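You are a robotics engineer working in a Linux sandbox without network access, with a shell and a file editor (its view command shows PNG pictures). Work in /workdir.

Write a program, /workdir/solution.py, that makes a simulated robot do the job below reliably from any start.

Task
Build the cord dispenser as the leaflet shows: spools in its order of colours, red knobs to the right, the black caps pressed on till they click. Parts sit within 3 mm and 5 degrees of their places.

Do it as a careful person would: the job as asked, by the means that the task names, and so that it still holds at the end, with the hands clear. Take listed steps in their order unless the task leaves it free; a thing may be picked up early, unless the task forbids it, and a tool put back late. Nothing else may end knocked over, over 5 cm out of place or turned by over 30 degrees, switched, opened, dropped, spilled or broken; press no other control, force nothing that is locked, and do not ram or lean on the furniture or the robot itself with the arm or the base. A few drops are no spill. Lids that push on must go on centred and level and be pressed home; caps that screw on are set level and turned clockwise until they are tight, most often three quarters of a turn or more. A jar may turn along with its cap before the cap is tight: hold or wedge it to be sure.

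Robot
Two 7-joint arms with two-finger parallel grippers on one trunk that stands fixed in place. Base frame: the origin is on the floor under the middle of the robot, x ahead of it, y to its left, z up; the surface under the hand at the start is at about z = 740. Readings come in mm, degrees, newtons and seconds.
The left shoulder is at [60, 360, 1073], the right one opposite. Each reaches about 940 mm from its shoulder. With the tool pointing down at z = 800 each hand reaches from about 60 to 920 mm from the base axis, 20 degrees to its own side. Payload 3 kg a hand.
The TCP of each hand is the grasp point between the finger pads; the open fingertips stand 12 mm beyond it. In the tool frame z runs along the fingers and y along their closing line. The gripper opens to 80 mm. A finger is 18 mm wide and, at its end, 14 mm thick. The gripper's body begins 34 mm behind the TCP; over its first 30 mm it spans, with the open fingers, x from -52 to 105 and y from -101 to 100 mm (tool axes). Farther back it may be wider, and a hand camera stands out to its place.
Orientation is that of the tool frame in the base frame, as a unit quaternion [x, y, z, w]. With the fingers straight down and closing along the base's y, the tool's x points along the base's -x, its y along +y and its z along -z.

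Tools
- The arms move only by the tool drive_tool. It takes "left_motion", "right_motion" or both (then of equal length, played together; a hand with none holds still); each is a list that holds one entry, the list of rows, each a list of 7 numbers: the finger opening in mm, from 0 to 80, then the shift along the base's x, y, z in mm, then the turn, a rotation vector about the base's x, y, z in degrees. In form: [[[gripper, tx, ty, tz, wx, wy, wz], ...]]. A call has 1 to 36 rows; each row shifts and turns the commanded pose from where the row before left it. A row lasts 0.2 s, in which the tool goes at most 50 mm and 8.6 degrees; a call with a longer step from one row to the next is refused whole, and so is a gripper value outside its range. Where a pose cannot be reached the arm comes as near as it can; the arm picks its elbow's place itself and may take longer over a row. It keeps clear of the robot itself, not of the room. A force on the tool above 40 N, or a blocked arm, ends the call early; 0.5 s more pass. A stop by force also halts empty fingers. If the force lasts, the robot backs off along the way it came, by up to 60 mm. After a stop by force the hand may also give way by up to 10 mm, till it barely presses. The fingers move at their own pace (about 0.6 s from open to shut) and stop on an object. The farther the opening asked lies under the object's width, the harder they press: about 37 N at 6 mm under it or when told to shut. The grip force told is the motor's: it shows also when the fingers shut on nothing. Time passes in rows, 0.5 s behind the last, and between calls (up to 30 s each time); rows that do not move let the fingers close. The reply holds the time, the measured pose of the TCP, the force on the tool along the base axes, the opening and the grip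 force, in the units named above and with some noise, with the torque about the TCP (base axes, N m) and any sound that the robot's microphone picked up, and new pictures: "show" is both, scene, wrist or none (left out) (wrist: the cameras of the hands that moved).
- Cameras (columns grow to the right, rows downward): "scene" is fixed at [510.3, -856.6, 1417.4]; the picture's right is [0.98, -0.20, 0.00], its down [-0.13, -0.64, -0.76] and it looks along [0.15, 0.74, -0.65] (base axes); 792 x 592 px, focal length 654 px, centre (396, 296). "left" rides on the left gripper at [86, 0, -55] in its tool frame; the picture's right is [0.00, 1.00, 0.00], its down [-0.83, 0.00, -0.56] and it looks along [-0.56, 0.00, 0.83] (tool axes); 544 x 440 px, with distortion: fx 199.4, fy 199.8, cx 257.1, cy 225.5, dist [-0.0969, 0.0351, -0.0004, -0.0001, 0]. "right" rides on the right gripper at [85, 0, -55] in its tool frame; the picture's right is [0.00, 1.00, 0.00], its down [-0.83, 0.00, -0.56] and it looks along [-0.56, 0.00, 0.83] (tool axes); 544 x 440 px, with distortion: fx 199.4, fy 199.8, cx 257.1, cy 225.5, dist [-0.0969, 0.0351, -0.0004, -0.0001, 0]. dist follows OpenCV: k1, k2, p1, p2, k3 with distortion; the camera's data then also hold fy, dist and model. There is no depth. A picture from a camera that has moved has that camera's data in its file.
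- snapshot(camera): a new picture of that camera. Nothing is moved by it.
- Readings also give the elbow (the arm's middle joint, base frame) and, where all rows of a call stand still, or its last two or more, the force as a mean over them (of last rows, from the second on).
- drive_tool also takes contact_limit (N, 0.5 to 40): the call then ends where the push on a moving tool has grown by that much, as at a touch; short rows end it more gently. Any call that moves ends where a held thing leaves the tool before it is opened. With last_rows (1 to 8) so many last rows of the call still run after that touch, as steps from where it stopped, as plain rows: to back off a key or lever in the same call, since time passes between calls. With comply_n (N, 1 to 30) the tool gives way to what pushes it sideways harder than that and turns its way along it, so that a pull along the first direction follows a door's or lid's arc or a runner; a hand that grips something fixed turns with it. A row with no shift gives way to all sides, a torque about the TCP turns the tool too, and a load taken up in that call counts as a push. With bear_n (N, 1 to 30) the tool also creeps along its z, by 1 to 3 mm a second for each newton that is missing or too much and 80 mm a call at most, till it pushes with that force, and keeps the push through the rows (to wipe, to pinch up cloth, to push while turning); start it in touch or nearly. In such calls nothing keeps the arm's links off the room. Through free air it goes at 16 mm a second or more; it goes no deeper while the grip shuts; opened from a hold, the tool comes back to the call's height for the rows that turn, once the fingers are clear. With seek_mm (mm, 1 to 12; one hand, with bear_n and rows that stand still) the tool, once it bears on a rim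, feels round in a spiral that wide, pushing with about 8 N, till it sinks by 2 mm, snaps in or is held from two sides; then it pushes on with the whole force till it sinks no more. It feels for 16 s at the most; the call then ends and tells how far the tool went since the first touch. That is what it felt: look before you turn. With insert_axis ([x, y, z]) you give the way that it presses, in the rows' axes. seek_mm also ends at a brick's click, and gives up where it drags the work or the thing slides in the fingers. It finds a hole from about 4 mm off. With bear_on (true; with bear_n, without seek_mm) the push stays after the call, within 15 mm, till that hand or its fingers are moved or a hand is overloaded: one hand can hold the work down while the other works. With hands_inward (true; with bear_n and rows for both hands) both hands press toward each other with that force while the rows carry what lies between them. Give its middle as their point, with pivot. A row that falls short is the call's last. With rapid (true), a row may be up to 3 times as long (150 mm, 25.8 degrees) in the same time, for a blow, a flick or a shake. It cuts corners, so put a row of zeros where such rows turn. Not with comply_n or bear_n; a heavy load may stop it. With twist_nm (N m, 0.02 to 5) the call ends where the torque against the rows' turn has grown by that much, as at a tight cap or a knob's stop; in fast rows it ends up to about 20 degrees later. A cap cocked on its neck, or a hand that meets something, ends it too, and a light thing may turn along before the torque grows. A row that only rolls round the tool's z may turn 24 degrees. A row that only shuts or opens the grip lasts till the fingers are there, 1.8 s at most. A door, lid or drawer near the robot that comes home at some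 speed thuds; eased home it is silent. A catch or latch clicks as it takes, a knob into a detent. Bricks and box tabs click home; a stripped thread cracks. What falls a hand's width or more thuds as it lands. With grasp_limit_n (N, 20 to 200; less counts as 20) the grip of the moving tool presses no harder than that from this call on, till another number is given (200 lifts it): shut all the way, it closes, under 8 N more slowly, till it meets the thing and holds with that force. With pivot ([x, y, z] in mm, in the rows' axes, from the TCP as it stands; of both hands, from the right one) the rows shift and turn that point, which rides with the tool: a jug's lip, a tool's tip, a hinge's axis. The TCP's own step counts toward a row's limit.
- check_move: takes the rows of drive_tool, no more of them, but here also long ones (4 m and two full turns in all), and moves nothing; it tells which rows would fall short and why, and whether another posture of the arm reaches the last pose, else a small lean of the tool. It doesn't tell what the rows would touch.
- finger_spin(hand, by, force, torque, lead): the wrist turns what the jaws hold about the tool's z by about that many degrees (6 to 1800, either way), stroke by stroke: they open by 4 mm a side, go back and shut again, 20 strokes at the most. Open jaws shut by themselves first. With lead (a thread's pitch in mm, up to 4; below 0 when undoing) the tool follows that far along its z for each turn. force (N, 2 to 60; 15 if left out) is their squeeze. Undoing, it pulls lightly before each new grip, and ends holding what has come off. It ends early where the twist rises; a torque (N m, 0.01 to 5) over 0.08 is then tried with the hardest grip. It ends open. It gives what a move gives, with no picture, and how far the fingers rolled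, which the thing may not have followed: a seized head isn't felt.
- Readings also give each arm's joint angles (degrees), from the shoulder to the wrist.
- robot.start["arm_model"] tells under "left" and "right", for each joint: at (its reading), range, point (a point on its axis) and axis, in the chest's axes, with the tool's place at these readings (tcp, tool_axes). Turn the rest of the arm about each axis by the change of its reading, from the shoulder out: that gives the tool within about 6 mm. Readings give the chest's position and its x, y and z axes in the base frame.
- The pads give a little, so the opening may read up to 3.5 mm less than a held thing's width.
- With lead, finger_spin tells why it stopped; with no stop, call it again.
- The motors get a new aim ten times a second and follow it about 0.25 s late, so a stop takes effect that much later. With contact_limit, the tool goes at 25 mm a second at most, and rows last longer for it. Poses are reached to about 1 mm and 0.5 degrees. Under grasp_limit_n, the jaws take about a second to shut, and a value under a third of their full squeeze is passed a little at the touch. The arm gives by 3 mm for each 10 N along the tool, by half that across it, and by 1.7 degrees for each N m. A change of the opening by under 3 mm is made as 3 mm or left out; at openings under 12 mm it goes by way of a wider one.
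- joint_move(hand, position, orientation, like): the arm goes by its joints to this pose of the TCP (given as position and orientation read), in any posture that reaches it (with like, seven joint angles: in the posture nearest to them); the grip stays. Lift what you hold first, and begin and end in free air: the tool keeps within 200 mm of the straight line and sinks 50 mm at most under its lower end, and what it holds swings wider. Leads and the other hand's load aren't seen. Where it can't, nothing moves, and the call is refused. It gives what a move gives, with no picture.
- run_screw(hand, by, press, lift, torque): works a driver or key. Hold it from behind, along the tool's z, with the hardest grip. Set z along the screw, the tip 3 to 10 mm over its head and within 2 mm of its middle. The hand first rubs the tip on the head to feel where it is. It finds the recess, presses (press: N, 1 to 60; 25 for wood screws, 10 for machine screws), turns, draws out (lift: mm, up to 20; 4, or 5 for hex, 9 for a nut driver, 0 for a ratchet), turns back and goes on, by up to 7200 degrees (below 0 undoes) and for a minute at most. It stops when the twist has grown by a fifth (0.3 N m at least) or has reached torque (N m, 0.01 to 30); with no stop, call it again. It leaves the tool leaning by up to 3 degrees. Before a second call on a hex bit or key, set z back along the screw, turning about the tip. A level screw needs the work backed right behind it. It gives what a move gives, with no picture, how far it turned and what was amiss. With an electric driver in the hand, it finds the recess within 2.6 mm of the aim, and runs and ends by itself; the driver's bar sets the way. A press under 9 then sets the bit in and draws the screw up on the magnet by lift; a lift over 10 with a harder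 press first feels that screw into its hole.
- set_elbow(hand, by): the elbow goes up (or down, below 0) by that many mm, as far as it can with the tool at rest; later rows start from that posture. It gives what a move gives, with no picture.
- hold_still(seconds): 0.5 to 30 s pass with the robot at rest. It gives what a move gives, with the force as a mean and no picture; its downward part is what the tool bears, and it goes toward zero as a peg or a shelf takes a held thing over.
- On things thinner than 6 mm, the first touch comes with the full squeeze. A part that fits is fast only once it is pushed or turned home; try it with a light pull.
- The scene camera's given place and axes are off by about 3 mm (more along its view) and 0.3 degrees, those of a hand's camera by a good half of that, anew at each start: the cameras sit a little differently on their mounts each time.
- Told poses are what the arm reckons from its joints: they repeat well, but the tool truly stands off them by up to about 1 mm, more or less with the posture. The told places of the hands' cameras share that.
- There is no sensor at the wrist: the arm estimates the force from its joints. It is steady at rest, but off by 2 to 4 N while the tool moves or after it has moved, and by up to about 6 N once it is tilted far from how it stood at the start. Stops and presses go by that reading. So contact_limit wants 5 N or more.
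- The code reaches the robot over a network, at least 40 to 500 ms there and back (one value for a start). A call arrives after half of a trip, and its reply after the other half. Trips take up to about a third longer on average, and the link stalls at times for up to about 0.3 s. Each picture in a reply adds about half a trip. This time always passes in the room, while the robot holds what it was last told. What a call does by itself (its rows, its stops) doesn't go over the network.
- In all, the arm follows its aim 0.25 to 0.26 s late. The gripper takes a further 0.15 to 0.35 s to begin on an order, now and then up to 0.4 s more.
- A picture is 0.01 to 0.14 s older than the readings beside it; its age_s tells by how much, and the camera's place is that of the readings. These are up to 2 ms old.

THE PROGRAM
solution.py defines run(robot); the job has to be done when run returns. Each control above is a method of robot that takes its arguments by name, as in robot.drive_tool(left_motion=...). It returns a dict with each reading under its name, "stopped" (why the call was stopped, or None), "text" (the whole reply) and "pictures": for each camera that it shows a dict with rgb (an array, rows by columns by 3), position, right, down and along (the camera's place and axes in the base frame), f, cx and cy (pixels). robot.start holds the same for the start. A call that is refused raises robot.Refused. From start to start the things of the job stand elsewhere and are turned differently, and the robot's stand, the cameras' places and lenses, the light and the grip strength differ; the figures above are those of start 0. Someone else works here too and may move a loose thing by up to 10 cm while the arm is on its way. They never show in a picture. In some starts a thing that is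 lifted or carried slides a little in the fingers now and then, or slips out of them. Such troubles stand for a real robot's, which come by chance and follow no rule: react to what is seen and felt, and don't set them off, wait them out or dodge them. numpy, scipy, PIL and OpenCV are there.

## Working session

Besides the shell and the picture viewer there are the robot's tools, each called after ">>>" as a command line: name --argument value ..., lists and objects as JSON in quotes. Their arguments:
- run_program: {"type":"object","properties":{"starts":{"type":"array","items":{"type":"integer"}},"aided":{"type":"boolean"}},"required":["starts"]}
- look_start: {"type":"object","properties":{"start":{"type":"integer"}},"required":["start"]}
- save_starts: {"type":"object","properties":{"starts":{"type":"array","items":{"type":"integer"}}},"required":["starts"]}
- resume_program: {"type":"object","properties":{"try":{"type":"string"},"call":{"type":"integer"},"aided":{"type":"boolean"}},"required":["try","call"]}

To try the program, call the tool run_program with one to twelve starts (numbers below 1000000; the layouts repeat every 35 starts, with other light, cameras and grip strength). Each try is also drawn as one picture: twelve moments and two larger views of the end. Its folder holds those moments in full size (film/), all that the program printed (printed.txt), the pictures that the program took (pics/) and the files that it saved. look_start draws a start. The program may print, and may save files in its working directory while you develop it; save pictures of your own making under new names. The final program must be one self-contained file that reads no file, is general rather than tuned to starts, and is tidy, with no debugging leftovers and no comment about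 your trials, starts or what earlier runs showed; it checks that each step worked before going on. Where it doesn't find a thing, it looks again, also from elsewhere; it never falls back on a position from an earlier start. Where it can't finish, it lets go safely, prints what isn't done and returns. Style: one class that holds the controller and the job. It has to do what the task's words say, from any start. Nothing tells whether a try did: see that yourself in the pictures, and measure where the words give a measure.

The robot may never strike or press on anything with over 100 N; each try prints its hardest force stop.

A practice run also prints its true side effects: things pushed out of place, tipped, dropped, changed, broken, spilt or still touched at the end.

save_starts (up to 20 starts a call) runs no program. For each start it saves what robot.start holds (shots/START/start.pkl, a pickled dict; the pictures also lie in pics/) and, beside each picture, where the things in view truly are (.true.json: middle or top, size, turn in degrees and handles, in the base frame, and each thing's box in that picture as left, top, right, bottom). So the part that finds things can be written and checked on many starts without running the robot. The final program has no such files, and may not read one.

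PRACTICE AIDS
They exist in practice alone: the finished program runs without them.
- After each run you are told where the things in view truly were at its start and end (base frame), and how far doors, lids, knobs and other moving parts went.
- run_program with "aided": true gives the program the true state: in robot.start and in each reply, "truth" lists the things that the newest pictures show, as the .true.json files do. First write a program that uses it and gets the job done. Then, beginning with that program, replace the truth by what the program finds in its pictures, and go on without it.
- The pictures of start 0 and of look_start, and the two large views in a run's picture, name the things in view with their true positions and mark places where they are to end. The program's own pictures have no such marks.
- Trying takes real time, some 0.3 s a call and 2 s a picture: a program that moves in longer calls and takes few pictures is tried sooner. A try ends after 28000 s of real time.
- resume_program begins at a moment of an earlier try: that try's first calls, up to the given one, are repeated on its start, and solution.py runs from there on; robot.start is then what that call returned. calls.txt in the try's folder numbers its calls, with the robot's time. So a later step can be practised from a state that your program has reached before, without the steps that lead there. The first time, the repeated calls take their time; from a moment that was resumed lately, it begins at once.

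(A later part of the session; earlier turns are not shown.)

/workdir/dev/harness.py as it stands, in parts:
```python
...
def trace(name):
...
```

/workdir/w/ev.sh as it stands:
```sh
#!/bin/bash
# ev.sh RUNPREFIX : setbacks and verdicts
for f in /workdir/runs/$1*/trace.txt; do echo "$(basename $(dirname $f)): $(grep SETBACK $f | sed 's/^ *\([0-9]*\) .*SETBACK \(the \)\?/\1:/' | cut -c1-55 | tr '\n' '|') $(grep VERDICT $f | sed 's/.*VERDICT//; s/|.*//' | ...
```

>>> run_program --starts '[31,32,33,34,17,21,22,24]' --aided true

```text
start 31: the program ran to its end; ended at 427 s after 138 calls; force stops 0; side effects: none; picture: runs/037_start31/film.png
truly, at the start (base frame, mm): dispenser plinth middle [719.0, -88.0, 757.0], turned -55.0 degrees; dispenser cheek middle [791.0, -325.0, 781.0], turned -97.0 degrees; dispenser cheek middle [781.0, -405.0, 781.0], turned -97.0 degrees; cherry cord spool middle [767.0, 130.0, 765.0], turned 0.0 degrees; tangerine cord spool middle [705.0, 210.0, 765.0], turned 0.0 degrees; canary cord spool middle [829.0, 130.0, 765.0], turned 0.0 degrees; fern cord spool middle [705.0, 130.0, 765.0], turned 0.0 degrees; cobalt cord spool middle [829.0, 210.0, 765.0], turned 0.0 degrees; iris cord spool middle [767.0, 210.0, 765.0], turned 0.0 degrees; spool rod middle [636.0, -348.0, 767.0], turned 173.0 degrees; spool rod middle [691.0, -355.0, 767.0], turned 173.0 degrees; rod cap middle [644.0, 210.0, 761.0], turned 180.0 degrees; rod cap middle [644.0, 130.0, 761.0], turned 180.0 degrees; spool pack middle [622.0, 425.0, 759.0], turned -95.0 degrees; spool board middle [740.0, 170.0, 749.0], turned -90.0 degrees; spool pack middle [710.0, 425.0, 759.0], turned -84.0 degrees
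truly, at the end (base frame, mm): dispenser plinth middle [671.0, -42.0, 757.0], turned -91.0 degrees; dispenser cheek middle [670.0, -116.0, 782.0], turned -91.0 degrees; dispenser cheek middle [672.0, 32.0, 782.0], turned -91.0 degrees; cherry cord spool middle [744.0, 315.0, 755.0], turned 90.0 degrees; tangerine cord spool middle [705.0, 210.0, 765.0], turned 0.0 degrees; canary cord spool middle [829.0, 130.0, 765.0], turned 0.0 degrees; fern cord spool middle [705.0, 130.0, 765.0], turned 0.0 degrees; cobalt cord spool middle [829.0, 210.0, 765.0], turned 0.0 degrees; iris cord spool middle [767.0, 210.0, 765.0], turned 0.0 degrees; spool rod middle [636.0, -348.0, 767.0], turned 173.0 degrees; spool rod middle [691.0, -355.0, 767.0], turned 173.0 degrees; rod cap middle [644.0, 210.0, 761.0], turned 180.0 degrees; rod cap middle [644.0, 130.0, 761.0], turned 180.0 degrees; spool pack middle [622.0, 425.0, 759.0], turned -95.0 degrees; spool board middle [740.0, 170.0, 749.0], turned -90.0 degrees; spool pack middle [622.0, 519.0, 759.0], turned -86.0 degrees
worst 327.7 far 10  3

start 32: the program ran to its end; ended at 263 s after 84 calls; force stops 0; side effects: none; picture: runs/037_start32/film.png
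truly, at the start (base frame, mm): dispenser plinth middle [798.0, -62.0, 757.0], turned -74.0 degrees; dispenser cheek middle [848.0, -338.0, 781.0], turned -104.0 degrees; dispenser cheek middle [829.0, -415.0, 781.0], turned -104.0 degrees; cherry cord spool middle [817.0, 130.0, 765.0], turned 0.0 degrees; tangerine cord spool middle [755.0, 210.0, 765.0], turned 0.0 degrees; canary cord spool middle [879.0, 130.0, 765.0], turned 0.0 degrees; fern cord spool middle [755.0, 130.0, 765.0], turned 0.0 degrees; cobalt cord spool middle [879.0, 210.0, 765.0], turned 0.0 degrees; iris cord spool middle [817.0, 210.0, 765.0], turned 0.0 degrees; spool rod middle [692.0, -342.0, 767.0], turned 166.0 degrees; spool rod middle [745.0, -355.0, 767.0], turned 166.0 degrees; rod cap middle [694.0, 210.0, 761.0], turned 180.0 degrees; rod cap middle [694.0, 130.0, 761.0], turned 180.0 degrees; spool board middle [790.0, 170.0, 749.0], turned -90.0 degrees; rod board middle [785.0, -363.0, 753.0], turned -104.0 degrees; calculator middle [400.0, -580.0, 810.0], turned 174.0 degrees
truly, at the end (base frame, mm): dispenser plinth middle [689.0, -22.0, 757.0], turned -91.0 degrees; dispenser cheek middle [688.0, -97.0, 782.0], turned -91.0 degrees; dispenser cheek middle [691.0, 52.0, 782.0], turned -91.0 degrees; cherry cord spool middle [817.0, 130.0, 765.0], turned 0.0 degrees; tangerine cord spool middle [755.0, 210.0, 765.0], turned 0.0 degrees; canary cord spool middle [879.0, 130.0, 765.0], turned 0.0 degrees; fern cord spool middle [755.0, 130.0, 765.0], turned 0.0 degrees; cobalt cord spool middle [879.0, 210.0, 765.0], turned 0.0 degrees; iris cord spool middle [817.0, 210.0, 765.0], turned 0.0 degrees; spool rod middle [692.0, -342.0, 767.0], turned 167.0 degrees;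 spool rod middle [746.0, -354.0, 767.0], turned 167.0 degrees; rod cap middle [694.0, 210.0, 761.0], turned 180.0 degrees; rod cap middle [694.0, 130.0, 761.0], turned 180.0 degrees; spool board middle [790.0, 170.0, 749.0], turned -90.0 degrees; spool pack middle [672.0, 425.0, 759.0], turned -95.0 degrees; spool pack middle [672.0, 519.0, 759.0], turned -86.0 degrees
worst 318.6 far 10  2

start 33: the program ran to its end; ended at 362 s after 127 calls; force stops 0; side effects: none; picture: runs/037_start33/film.png
truly, at the start (base frame, mm): dispenser plinth middle [797.0, -62.0, 757.0], turned -84.0 degrees; dispenser cheek middle [845.0, -314.0, 781.0], turned -93.0 degrees; dispenser cheek middle [841.0, -394.0, 781.0], turned -93.0 degrees; cherry cord spool middle [817.0, 130.0, 765.0], turned 0.0 degrees; tangerine cord spool middle [755.0, 210.0, 765.0], turned 0.0 degrees; canary cord spool middle [879.0, 130.0, 765.0], turned 0.0 degrees; fern cord spool middle [755.0, 130.0, 765.0], turned 0.0 degrees; cobalt cord spool middle [879.0, 210.0, 765.0], turned 0.0 degrees; iris cord spool middle [817.0, 210.0, 765.0], turned 0.0 degrees; spool rod middle [692.0, -347.0, 767.0], turned 177.0 degrees; spool rod middle [747.0, -350.0, 767.0], turned 177.0 degrees; rod cap middle [694.0, 210.0, 761.0], turned 180.0 degrees; rod cap middle [694.0, 130.0, 761.0], turned 180.0 degrees; spool board middle [790.0, 170.0, 749.0], turned -90.0 degrees; spool pack middle [672.0, 425.0, 759.0], turned -95.0 degrees; spool pack middle [760.0, 425.0, 759.0], turned -84.0 degrees
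truly, at the end (base frame, mm): dispenser plinth middle [757.0, -14.0, 757.0], turned -90.0 degrees; dispenser cheek middle [758.0, -88.0, 782.0], turned -90.0 degrees; dispenser cheek middle [757.0, 60.0, 782.0], turned -90.0 degrees; cherry cord spool middle [652.0, -2.0, 755.0], turned -90.0 degrees; tangerine cord spool middle [755.0, 210.0, 765.0], turned 0.0 degrees; canary cord spool middle [879.0, 130.0, 765.0], turned 0.0 degrees; fern cord spool middle [755.0, 130.0, 765.0], turned 0.0 degrees; cobalt cord spool middle [879.0, 210.0, 765.0], turned 0.0 degrees; iris cord spool middle [817.0, 210.0, 765.0], turned 0.0 degrees; spool rod middle [692.0, -347.0, 767.0], turned 177.0 degrees; spool rod middle [747.0, -350.0, 767.0], turned 177.0 degrees; rod cap middle [694.0, 210.0, 761.0], turned 180.0 degrees; rod cap middle [694.0, 130.0, 761.0], turned 180.0 degrees; spool board middle [790.0, 170.0, 749.0], turned -90.0 degrees; spool pack middle [672.0, 425.0, 759.0], turned -95.0 degrees; spool pack middle [672.0, 519.0, 759.0], turned -86.0 degrees
worst 334.7 far 10  2

start 34: the program ran to its end; ended at 536 s after 172 calls; force stops 0; side effects: none; picture: runs/037_start34/film.png
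truly, at the start (base frame, mm): dispenser plinth middle [772.0, -64.0, 757.0], turned -89.0 degrees; dispenser cheek middle [830.0, -327.0, 781.0], turned -89.0 degrees; dispenser cheek middle [831.0, -407.0, 781.0], turned -89.0 degrees; cherry cord spool middle [817.0, 130.0, 765.0], turned 0.0 degrees; tangerine cord spool middle [755.0, 210.0, 765.0], turned 0.0 degrees; canary cord spool middle [879.0, 130.0, 765.0], turned 0.0 degrees; fern cord spool middle [755.0, 130.0, 765.0], turned 0.0 degrees; cobalt cord spool middle [879.0, 210.0, 765.0], turned 0.0 degrees; iris cord spool middle [817.0, 210.0, 765.0], turned 0.0 degrees; spool rod middle [680.0, -370.0, 767.0], turned -179.0 degrees; spool rod middle [735.0, -369.0, 767.0], turned -179.0 degrees; rod cap middle [694.0, 210.0, 761.0], turned 180.0 degrees; rod cap middle [694.0, 130.0, 761.0], turned 180.0 degrees; rod board middle [776.0, -368.0, 753.0], turned -89.0 degrees; calculator middle [400.0, -580.0, 810.0], turned 174.0 degrees; spool pack middle [672.0, 425.0, 759.0], turned -95.0 degrees
truly, at the end (base frame, mm): dispenser plinth middle [685.0, -23.0, 757.0], turned -91.0 degrees; dispenser cheek middle [684.0, -98.0, 782.0], turned -91.0 degrees; dispenser cheek middle [686.0, 51.0, 782.0], turned -91.0 degrees; cherry cord spool middle [721.0, 318.0, 755.0], turned 90.0 degrees; tangerine cord spool middle [756.0, 210.0, 765.0], turned -180.0 degrees; canary cord spool middle [825.0, 318.0, 755.0], turned 90.0 degrees; fern cord spool middle [758.0, 130.0, 765.0], turned 0.0 degrees; cobalt cord spool middle [880.0, 210.0, 765.0], turned -180.0 degrees; iris cord spool middle [819.0, 212.0, 765.0], turned 0.0 degrees; spool rod middle [680.0, -370.0, 767.0], turned -179.0 degrees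; spool rod middle [735.0, -369.0, 767.0], turned -179.0 degrees; rod cap middle [697.0, 209.0, 761.0], turned -180.0 degrees; rod cap middle [698.0, 129.0, 761.0], turned 1.0 degrees; spool board middle [793.0, 170.0, 749.0], turned -90.0 degrees; spool pack middle [672.0, 425.0, 759.0], turned -95.0 degrees; spool pack middle [672.0, 519.0, 759.0], turned -86.0 degrees
worst 422.4 far 10  3

start 17: the program ran to its end; ended at 1101 s after 344 calls; force stops 2, the hardest at 40 N; side effects: none; picture: runs/037_start17/film.png
truly, at the start (base frame, mm): dispenser plinth middle [711.0, -98.0, 757.0], turned -77.0 degrees; dispenser cheek middle [775.0, -307.0, 781.0], turned -81.0 degrees; dispenser cheek middle [788.0, -386.0, 781.0], turned -81.0 degrees; cherry cord spool middle [765.0, 125.0, 765.0], turned -3.0 degrees; tangerine cord spool middle [707.0, 208.0, 765.0], turned -3.0 degrees; canary cord spool middle [827.0, 122.0, 765.0], turned -3.0 degrees; fern cord spool middle [703.0, 128.0, 765.0], turned -3.0 degrees; cobalt cord spool middle [831.0, 202.0, 765.0], turned -3.0 degrees; iris cord spool middle [769.0, 205.0, 765.0], turned -3.0 degrees; spool rod middle [633.0, -370.0, 767.0], turned -171.0 degrees; spool rod middle [687.0, -362.0, 767.0], turned -171.0 degrees; rod cap middle [647.0, 211.0, 761.0], turned 177.0 degrees; rod cap middle [643.0, 131.0, 761.0], turned 177.0 degrees; spool board middle [741.0, 167.0, 749.0], turned -93.0 degrees; rod board middle [727.0, -354.0, 753.0], turned -81.0 degrees; spool pack middle [622.0, 425.0, 759.0], turned -95.0 degrees
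truly, at the end (base frame, mm): dispenser plinth middle [660.0, -59.0, 757.0], turned -90.0 degrees; dispenser cheek middle [659.0, -133.0, 782.0], turned -90.0 degrees; dispenser cheek middle [836.0, -108.0, 744.0], turned -84.0 degrees; cherry cord spool middle [765.0, 125.0, 765.0], turned -3.0 degrees; tangerine cord spool middle [707.0, 208.0, 765.0], turned -3.0 degrees; canary cord spool middle [827.0, 122.0, 765.0], turned -3.0 degrees; fern cord spool middle [703.0, 128.0, 765.0], turned -3.0 degrees; cobalt cord spool middle [831.0, 202.0, 765.0], turned -3.0 degrees; iris cord spool middle [769.0, 205.0, 765.0], turned -3.0 degrees; spool rod middle [633.0, -370.0, 767.0], turned -171.0 degrees; spool rod middle [687.0, -361.0, 767.0], turned -171.0 degrees; rod cap middle [647.0, 211.0, 761.0], turned 177.0 degrees; rod cap middle [643.0, 131.0, 761.0], turned 177.0 degrees; leaflet middle [1016.0, -71.0, 873.0], turned -93.0 degrees; spool board middle [741.0, 167.0, 749.0], turned -93.0 degrees; rod board middle [727.0, -354.0, 753.0], turned -81.0 degrees
CRASH s.py", line 111, in g
    if len(s.events)>s.patience: raise RuntimeError('too many setbacks')
                                 ^^^^^^^^^^^^^^^^^^^^^^^^^^^^^^^^^^^^^^^
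RuntimeError: too many setbacks

worst 320.6 far 11  8

start 21: the program ran to its end; ended at 560 s after 183 calls; force stops 1, the hardest at 50 N; side effects: none; picture: runs/037_start21/film.png
truly, at the start (base frame, mm): dispenser plinth middle [704.0, -133.0, 757.0], turned -121.0 degrees; dispenser cheek middle [788.0, -355.0, 781.0], turned -92.0 degrees; dispenser cheek middle [785.0, -435.0, 781.0], turned -92.0 degrees; cherry cord spool middle [767.0, 80.0, 765.0], turned 0.0 degrees; tangerine cord spool middle [705.0, 160.0, 765.0], turned 0.0 degrees; canary cord spool middle [829.0, 80.0, 765.0], turned 0.0 degrees; fern cord spool middle [705.0, 80.0, 765.0], turned 0.0 degrees; cobalt cord spool middle [829.0, 160.0, 765.0], turned 0.0 degrees; iris cord spool middle [767.0, 160.0, 765.0], turned 0.0 degrees; spool rod middle [636.0, -392.0, 767.0], turned 178.0 degrees; spool rod middle [691.0, -393.0, 767.0], turned 178.0 degrees; rod cap middle [644.0, 160.0, 761.0], turned 180.0 degrees; rod cap middle [644.0, 80.0, 761.0], turned 180.0 degrees; spool pack middle [622.0, 375.0, 759.0], turned -95.0 degrees; spool pack middle [710.0, 375.0, 759.0], turned -84.0 degrees; spool board middle [740.0, 120.0, 749.0], turned -90.0 degrees
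truly, at the end (base frame, mm): dispenser plinth middle [704.0, -133.0, 757.0], turned -121.0 degrees; dispenser cheek middle [821.0, -222.0, 744.0], turned 155.0 degrees; dispenser cheek middle [786.0, -435.0, 781.0], turned -91.0 degrees; cherry cord spool middle [767.0, 80.0, 765.0], turned 0.0 degrees; tangerine cord spool middle [705.0, 160.0, 765.0], turned 0.0 degrees; canary cord spool middle [829.0, 80.0, 765.0], turned 0.0 degrees; fern cord spool middle [705.0, 80.0, 765.0], turned 0.0 degrees; cobalt cord spool middle [829.0, 160.0, 765.0], turned 0.0 degrees; iris cord spool middle [767.0, 160.0, 765.0], turned 0.0 degrees; spool rod middle [636.0, -391.0, 767.0], turned 179.0 degrees; spool rod middle [692.0, -393.0, 767.0], turned 179.0 degrees; rod cap middle [644.0, 160.0, 761.0], turned 180.0 degrees; rod cap middle [644.0, 80.0, 761.0], turned 180.0 degrees; rod board middle [732.0, -393.0, 753.0], turned -91.0 degrees; leaflet middle [1004.0, -126.0, 873.0], turned -93.0 degrees; spool pack middle [622.0, 469.0, 759.0], turned -86.0 degrees
CRASH s.py", line 111, in g
    if len(s.events)>s.patience: raise RuntimeError('too many setbacks')
                                 ^^^^^^^^^^^^^^^^^^^^^^^^^^^^^^^^^^^^^^^
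RuntimeError: too many setbacks

worst 352.6 far 12  8

start 22: the program ran to its end; ended at 551 s after 181 calls; force stops 0; side effects: none; picture: runs/037_start22/film.png
truly, at the start (base frame, mm): dispenser plinth middle [771.0, -67.0, 757.0], turned -71.0 degrees; dispenser cheek middle [845.0, -319.0, 781.0], turned -93.0 degrees; dispenser cheek middle [841.0, -399.0, 781.0], turned -93.0 degrees; cherry cord spool middle [817.0, 130.0, 765.0], turned 0.0 degrees; tangerine cord spool middle [755.0, 210.0, 765.0], turned 0.0 degrees; canary cord spool middle [879.0, 130.0, 765.0], turned 0.0 degrees; fern cord spool middle [755.0, 130.0, 765.0], turned 0.0 degrees; cobalt cord spool middle [879.0, 210.0, 765.0], turned 0.0 degrees; iris cord spool middle [817.0, 210.0, 765.0], turned 0.0 degrees; spool rod middle [692.0, -352.0, 767.0], turned 177.0 degrees; spool rod middle [747.0, -355.0, 767.0], turned 177.0 degrees; rod cap middle [694.0, 210.0, 761.0], turned 180.0 degrees; rod cap middle [694.0, 130.0, 761.0], turned 180.0 degrees; rod board middle [788.0, -356.0, 753.0], turned -93.0 degrees; spool board middle [790.0, 170.0, 749.0], turned -90.0 degrees; calculator middle [400.0, -580.0, 810.0], turned 174.0 degrees
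truly, at the end (base frame, mm): dispenser plinth middle [658.0, -17.0, 757.0], turned -90.0 degrees; dispenser cheek middle [659.0, -91.0, 782.0], turned -90.0 degrees; dispenser cheek middle [864.0, -76.0, 744.0], turned -54.0 degrees; cherry cord spool middle [817.0, 130.0, 765.0], turned 0.0 degrees; tangerine cord spool middle [755.0, 210.0, 765.0], turned 0.0 degrees; canary cord spool middle [879.0, 130.0, 765.0], turned 0.0 degrees; fern cord spool middle [755.0, 130.0, 765.0], turned 0.0 degrees; cobalt cord spool middle [879.0, 210.0, 765.0], turned 0.0 degrees; iris cord spool middle [817.0, 210.0, 765.0], turned 0.0 degrees; spool rod middle [693.0, -352.0, 767.0], turned 177.0 degrees; spool rod middle [748.0, -354.0, 767.0], turned 177.0 degrees; rod cap middle [694.0, 210.0, 761.0], turned 180.0 degrees; rod cap middle [694.0, 130.0, 761.0], turned 180.0 degrees; leaflet middle [1063.0, -121.0, 873.0], turned -91.0 degrees; rod board middle [788.0, -355.0, 753.0], turned -92.0 degrees; spool pack middle [672.0, 425.0, 759.0], turned -95.0 degrees
CRASH s.py", line 111, in g
    if len(s.events)>s.patience: raise RuntimeError('too many setbacks')
                                 ^^^^^^^^^^^^^^^^^^^^^^^^^^^^^^^^^^^^^^^
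RuntimeError: too many setbacks

worst 337.5 far 11  8

start 24: the program ran to its end; ended at 445 s after 162 calls; force stops 0; side effects: none; picture: runs/037_start24/film.png
truly, at the start (base frame, mm): dispenser plinth middle [703.0, -127.0, 757.0], turned -112.0 degrees; dispenser cheek middle [778.0, -373.0, 781.0], turned -87.0 degrees; dispenser cheek middle [782.0, -453.0, 781.0], turned -87.0 degrees; cherry cord spool middle [767.0, 80.0, 765.0], turned 0.0 degrees; tangerine cord spool middle [705.0, 160.0, 765.0], turned 0.0 degrees; canary cord spool middle [829.0, 80.0, 765.0], turned 0.0 degrees; fern cord spool middle [705.0, 80.0, 765.0], turned 0.0 degrees; cobalt cord spool middle [829.0, 160.0, 765.0], turned 0.0 degrees; iris cord spool middle [767.0, 160.0, 765.0], turned 0.0 degrees; spool rod middle [630.0, -421.0, 767.0], turned -177.0 degrees; spool rod middle [684.0, -419.0, 767.0], turned -177.0 degrees; rod cap middle [644.0, 160.0, 761.0], turned 180.0 degrees; rod cap middle [644.0, 80.0, 761.0], turned 180.0 degrees; spool board middle [740.0, 120.0, 749.0], turned -90.0 degrees; spool pack middle [622.0, 375.0, 759.0], turned -95.0 degrees; spool pack middle [710.0, 375.0, 759.0], turned -84.0 degrees
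truly, at the end (base frame, mm): dispenser plinth middle [644.0, -83.0, 757.0], turned -92.0 degrees; dispenser cheek middle [641.0, -157.0, 782.0], turned -92.0 degrees; dispenser cheek middle [646.0, -8.0, 782.0], turned 88.0 degrees; cherry cord spool middle [767.0, 80.0, 765.0], turned 0.0 degrees; tangerine cord spool middle [705.0, 160.0, 765.0], turned 0.0 degrees; canary cord spool middle [829.0, 80.0, 765.0], turned 0.0 degrees; fern cord spool middle [705.0, 80.0, 765.0], turned 0.0 degrees; cobalt cord spool middle [829.0, 160.0, 765.0], turned 0.0 degrees; iris cord spool middle [767.0, 160.0, 765.0], turned 0.0 degrees; spool rod middle [630.0, -421.0, 767.0], turned -177.0 degrees; spool rod middle [684.0, -419.0, 767.0], turned -177.0 degrees; rod cap middle [644.0, 160.0, 761.0], turned 180.0 degrees; rod cap middle [644.0, 80.0, 761.0], turned 180.0 degrees; spool pack middle [622.0, 469.0, 759.0], turned -86.0 degrees; spool pack middle [622.0, 375.0, 759.0], turned -95.0 degrees; spool board middle [740.0, 120.0, 749.0], turned -90.0 degrees
worst 335.8 far 10 dispenser cheek [-1.5 -0.6  0.3] 180 3
```

```bash
cd /workdir/w && ./ev.sh 037 | cut -c1-420; cat > st.sh <<'E'
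#!/bin/bash
# st.sh run from to : story only
awk -v a=${2:-0} -v b=${3:-99999} '$1+0>=a && $1+0<=b' /workdir/runs/$1/trace.txt | grep -A1 --no-group-separator "locate \|close_on\|set_down\|SETBACK\|slide_\|make_room\|DROP\|heard\|stopped\|force" | grep "true-est.*yaw\|close_on\|set_down\|SETBACK\|slide_\|make_room\|DROP\|heard\|stopped\|force" | sed 's/^ *\([0-9]*\) *[0-9.]* */\1 /; s/  */ /g; s/\[ /[/g; s/\. / /g' | cut -c1-${4:-150}
E
chmod +x st.sh; for r in 17 21; do echo == $r; ./st.sh 037_start$r | head -52; done
```

```text
037_start17: 17:right cheek was dropped|56:left cheek was dropped|104:no way to grip the left cheek|150:no way to grip the left cheek|196:no way to grip the left cheek|242:no way to grip the left cheek|288:no way to grip the left cheek|341:no way to grip the left cheek|  worst 320.6 far 11  
037_start21: 18:right cheek was dropped|73:no way to grip the right cheek|120:no way to grip the right cheek|156:no way to grip the right cheek|162:no way to grip the right cheek|168:no way to grip the right cheek|174:no way to grip the right cheek|180:no way to grip the right cheek|  worst 352.6 far 12  
037_start22: 18:right cheek was dropped|77:left cheek was dropped|95:no way to grip the left cheek|111:no way to grip the left cheek|127:no way to grip the left cheek|143:no way to grip the left cheek|161:no way to grip the left cheek|178:no way to grip the left cheek|  worst 337.5 far 11  
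037_start24: 16:right cheek was dropped|58:left cheek was dropped|115:no way to grip the left cheek|  worst 335.8 far 10 dispenser cheek [-1.5 -0.6  0.3] 180 
037_start31: 17:right cheek was dropped|60:fingers did not get hold of the right cheek|107:left cheek was dropped|  worst 327.7 far 10  
037_start32: 16:right cheek was dropped|55:left cheek was dropped|  worst 318.6 far 10  
037_start33: 17:right cheek was dropped|100:left cheek was dropped|  worst 334.7 far 10  
037_start34: 18:right cheek was dropped|70:fingers did not get hold of the right cheek|114:left cheek was dropped|  worst 422.4 far 10  
== 17
10 close_on right cheek plan(right [0 0 11 0 8 0.] at [775.2 -306.5 792.2 8.8 8 0 ] cost 6)
15 DROP the right cheek row 6
16 right [775 -303.8 839.9 9 8.3 0 ] F [0.6, 1.8, -0.5] w 0.0 stopped in row 4 (right hand): the held thing left the tool; the comma 
17 SETBACK the right cheek was dropped
23 close_on right cheek plan(right [0 0 11 0 8 0.] at [776 -305.7 792.3 9 8 0 ] cost 6)
39 slide_plinth [655.8 -60 768 -90 0 0 ]
40 close_on right cheek plan(right [0 0 11 0 8 0.] at [726.3 -168.7 792.4 13 8 0 ] cost 6)
49 close_on left cheek plan(right [0 0 11 0 8 0.] at [787.5 -384.9 792.2 8.9 8 0 ] cost 5)
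54 DROP the left cheek row 11
55 right [718.9 -171 879.8 4.2 7.7 -0.2] F [-0.1, 0.3, -0.1] w 23.0 ['heard: thud']
56 SETBACK the left cheek was dropped
64 make_room left cheek
64 slide_clear left cheek
66 right [754.7 -254.7 771.8 183.4 -0.1 -0.1] F [0.5, 0.9, 0.1] w 0.0 stopped in row 7 (right hand): the force on the tool changed by as muc 
70 make_room left cheek
70 slide_clear left cheek
72 right [798 -175.3 763.6 184.4 -22 -0.2] F [0.1, 0.8, 1.1] w 0.0 stopped in row 6 (right hand): the force on the tool changed by as muc 
76 make_room left cheek
76 slide_clear left cheek
78 right [831.6 -180.4 763.4 184.3 -21.8 0 ] F [-0.2, 0.3, -0.4] w 0.0 stopped in row 7 (right hand): the force on the tool changed by as muc 
82 make_room left cheek
82 slide_clear left cheek
84 right [808.1 -179.5 763.5 184.6 -22 -0 ] F [-1.7, 1.4, 0.0] w 0.0 stopped in row 7 (right hand): the force on the tool changed by as muc 
88 make_room left cheek
88 slide_clear left cheek
90 right [836 -169 763.3 184.9 -21.4 0.1] F [-0.1, 3.1, 0.7] w 0.0 stopped in row 7 (right hand): the force on the tool changed by as muc 
94 make_room left cheek
94 slide_clear left cheek
96 right [811.7 -170.9 760.9 185 0 0.1] F [-0.5, 0.3, -1.4] w 0.0 stopped in row 7 (right hand): the force on the tool changed by as muc 
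100 make_room left cheek
100 slide_clear left cheek
102 right [782.8 -175.7 760.9 185.2 0.2 -0.1] F [-0.2, 0.3, 0.5] w 0.0 stopped in row 7 (right hand): the force on the tool changed by as muc 
104 SETBACK no way to grip the left cheek
110 make_room left cheek
110 slide_clear left cheek
112 right [813.1 -177.9 761 184.7 0 0.3] F [0.5, -0.4, -0.1] w 0.0 stopped in row 7 (right hand): the force on the tool changed by as muc 
116 make_room left cheek
116 slide_clear left cheek
118 right [783.8 -180 761 185.2 -0.2 -0.1] F [-0.5, 0.2, 0.0] w 0.0 stopped in row 7 (right hand): the force on the tool changed by as muc 
122 make_room left cheek
122 slide_clear left cheek
124 right [815.8 -177.3 760.9 184.9 -0 -0.1] F [-0.2, 0.7, 0.0] w 0.0 stopped in row 7 (right hand): the force on the tool changed by as muc 
128 make_room left cheek
128 slide_clear left cheek
130 right [784.2 -179.4 760.9 185.3 -0.3 0 ] F [0.0, -0.1, 0.8] w 0.0 stopped in row 7 (right hand): the force on the tool changed by as muc 
134 make_room left cheek
134 slide_clear left cheek
136 right [815.7 -177.6 760.9 185.2 -0.1 -0.1] F [0.2, 1.5, -1.0] w 0.0 stopped in row 7 (right hand): the force on the tool changed by as muc 
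140 make_room left cheek
140 slide_clear left cheek
142 right [787.1 -179.3 760.9 185.2 -0.2 0.1] F [1.7, 0.6, 0.2] w 0.0 stopped in row 7 (right hand): the force on the tool changed by as muc 
146 make_room left cheek
== 21
10 close_on right cheek plan(right [0 0 11 0 8 0.] at [788.6 -353.9 792.3 -0.7 8 0 ] cost 6)
16 DROP the right cheek row 5
18 SETBACK the right cheek was dropped
26 make_room right cheek
26 slide_clear right cheek
28 right [777.4 -303.4 772 -0.8 0 0 ] F [-0.2, 0.6, 0.4] w 0.0 stopped in row 7 (right hand): the force on the tool changed by as muc 
29 right [798.9 -248.5 761.1 -0.9 0.1 -0.1] F [-1.4, -0.2, 1.0] w 0.0 stopped in row 15 (right hand): the force on the tool passed its limit 
39 make_room right cheek
39 slide_clear right cheek
41 right [797.6 -255.6 761.1 -1.1 0 0 ] F [-2.8, 0.7, 3.6] w 0.0 stopped in row 7 (right hand): the force on the tool changed by as muc 
45 make_room right cheek
45 slide_clear right cheek
47 right [819.3 -233.3 763.7 133.9 -22.2 0.2] F [0.1, -0.1, -0.9] w 0.0 stopped in row 7 (right hand): the force on the tool changed by as muc 
51 make_room right cheek
51 slide_clear right cheek
53 right [840.6 -213.8 763.7 134 -22.2 -0 ] F [0.6, 0.6, -1.9] w 0.0 stopped in row 7 (right hand): the force on the tool changed by as muc 
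57 make_room right cheek
57 slide_clear right cheek
59 right [837.7 -187 763.8 134.5 -21.7 0.1] F [1.0, -0.3, -1.2] w 0.0 stopped in row 7 (right hand): the force on the tool changed by as muc 
63 make_room right cheek
63 slide_clear right cheek
65 right [819 -212.7 763.9 129.1 -22.1 -0 ] F [-1.2, 3.1, 0.7] w 0.0 stopped in row 7 (right hand): the force on the tool changed by as muc 
69 make_room right cheek
69 slide_clear right cheek
71 right [831.2 -188.2 763.7 129.2 -22.5 -0.1] F [0.5, 1.1, -0.8] w 0.0 stopped in row 7 (right hand): the force on the tool changed by as muc 
73 SETBACK no way to grip the right cheek
80 make_room right cheek
80 slide_clear right cheek
82 right [817.2 -213.6 763.6 137.5 -22 -0 ] F [0.6, 1.8, -1.3] w 0.0 stopped in row 7 (right hand): the force on the tool changed by as muc 
86 make_room right cheek
86 slide_clear right cheek
88 right [836.3 -194.1 763.7 137.3 -22 0.1] F [-1.7, 1.3, 0.6] w 0.0 stopped in row 7 (right hand): the force on the tool changed by as muc 
92 make_room right cheek
92 slide_clear right cheek
94 right [819.7 -218.8 763.5 137.2 -21.7 0 ] F [0.1, -0.1, 1.0] w 0.0 stopped in row 7 (right hand): the force on the tool changed by as muc 
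98 make_room right cheek
98 slide_clear right cheek
100 right [838.2 -195.7 763.7 137.4 -21.9 0.1] F [0.3, 1.8, 0.1] w 0.0 stopped in row 6 (right hand): the force on the tool changed by as muc 
104 make_room right cheek
104 slide_clear right cheek
106 right [818.8 -219.3 763.6 138.7 -21.5 0.2] F [0.2, 0.2, -0.1] w 0.0 stopped in row 7 (right hand): the force on the tool changed by as muc 
110 make_room right cheek
110 slide_clear right cheek
112 right [837 -195.8 763.6 138.9 -22.2 0.1] F [0.0, 0.3, 0.4] w 0.0 stopped in row 6 (right hand): the force on the tool changed by as muc 
116 make_room right cheek
116 slide_clear right cheek
118 right [817.7 -218.6 763.7 139.1 -22.3 -0.2] F [-0.8, 1.9, -1.3] w 0.0 stopped in row 6 (right hand): the force on the tool changed by as muc 
120 SETBACK no way to grip the right cheek
126 make_room right cheek
126 slide_clear right cheek
128 right [837.1 -196.3 763.7 139.5 -22 -0.1] F [1.1, -0.3, -1.6] w 0.0 stopped in row 7 (right hand): the force on the tool changed by as muc 
132 make_room right cheek
```

```bash
cd /workdir; ls; ls w dev runs | head -150; wc -l dev/*.py
```

```text
dev
dev_ctx5
pics
runs
shots
solution.py
start0
w
dev:
__pycache__
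base.py
core.py
exp1.py
harness.py
job.py
ld.py
m1.py
m2.py
m3.py
m4.py
m5.py
m6.py
m7.py
m7b.py
mont.py
see.py
vis.py

runs:
003_start0
004_start0
004_start14
004_start15
005_start0
006_start0
007_start0
007_start14
007_start15
007_start3
008_start17
008_start23
008_start5
009_start0
010_start0
011_start0
012_start0
013_start0
013_start14
014_start0
015_start0
016_start0
017_start0
018_start1
018_start10
018_start11
018_start12
018_start13
018_start15
018_start2
018_start4
018_start6
018_start7
018_start8
018_start9
019_start0
020_start0
021_start0
022_start0
023_start1
023_start2
023_start3
023_start4
023_start5
023_start6
023_start7
023_start8
024_start1
024_start3
025_start1
025_start3
026_start1
026_start3
027_start1
028_start0
028_start2
028_start4
028_start5
028_start6
028_start7
029_start2
030_start2
031_start4
032_start6
033_start10
033_start11
033_start12
033_start4
033_start5
033_start6
033_start8
033_start9
034_start1013
034_start1014
035_start16
035_start17
035_start18
035_start19
035_start20
035_start21
035_start22
035_start24
036_start25
036_start26
036_start27
036_start28
036_start29
036_start30
037_start17
037_start21
037_start22
037_start24
037_start31
037_start32
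037_start33
037_start34

w:
a.png
a.py
b.png
bench.py
build.py
c.png
cal0.pkl
cal14.pkl
cal15.pkl
cheekrun.py
droprun.py
e1.py
ed.py
ev.sh
fallback1.py
hist.py
m0.png
m12.png
m24.png
o.png
pads.pkl
pairs.py
q.py
spoolpairs.pkl
st.sh
stub.py
t1.py
t2.py
t3.py
t4.py
t5.py
    52 dev/base.py
   385 dev/core.py
   202 dev/exp1.py
   137 dev/harness.py
  1153 dev/job.py
    29 dev/ld.py
    37 dev/m1.py
    26 dev/m2.py
    38 dev/m3.py
    23 dev/m4.py
    52 dev/m5.py
    58 dev/m6.py
    29 dev/m7.py
    33 dev/m7b.py
    16 dev/mont.py
   428 dev/see.py
    92 dev/vis.py
  2790 total
```

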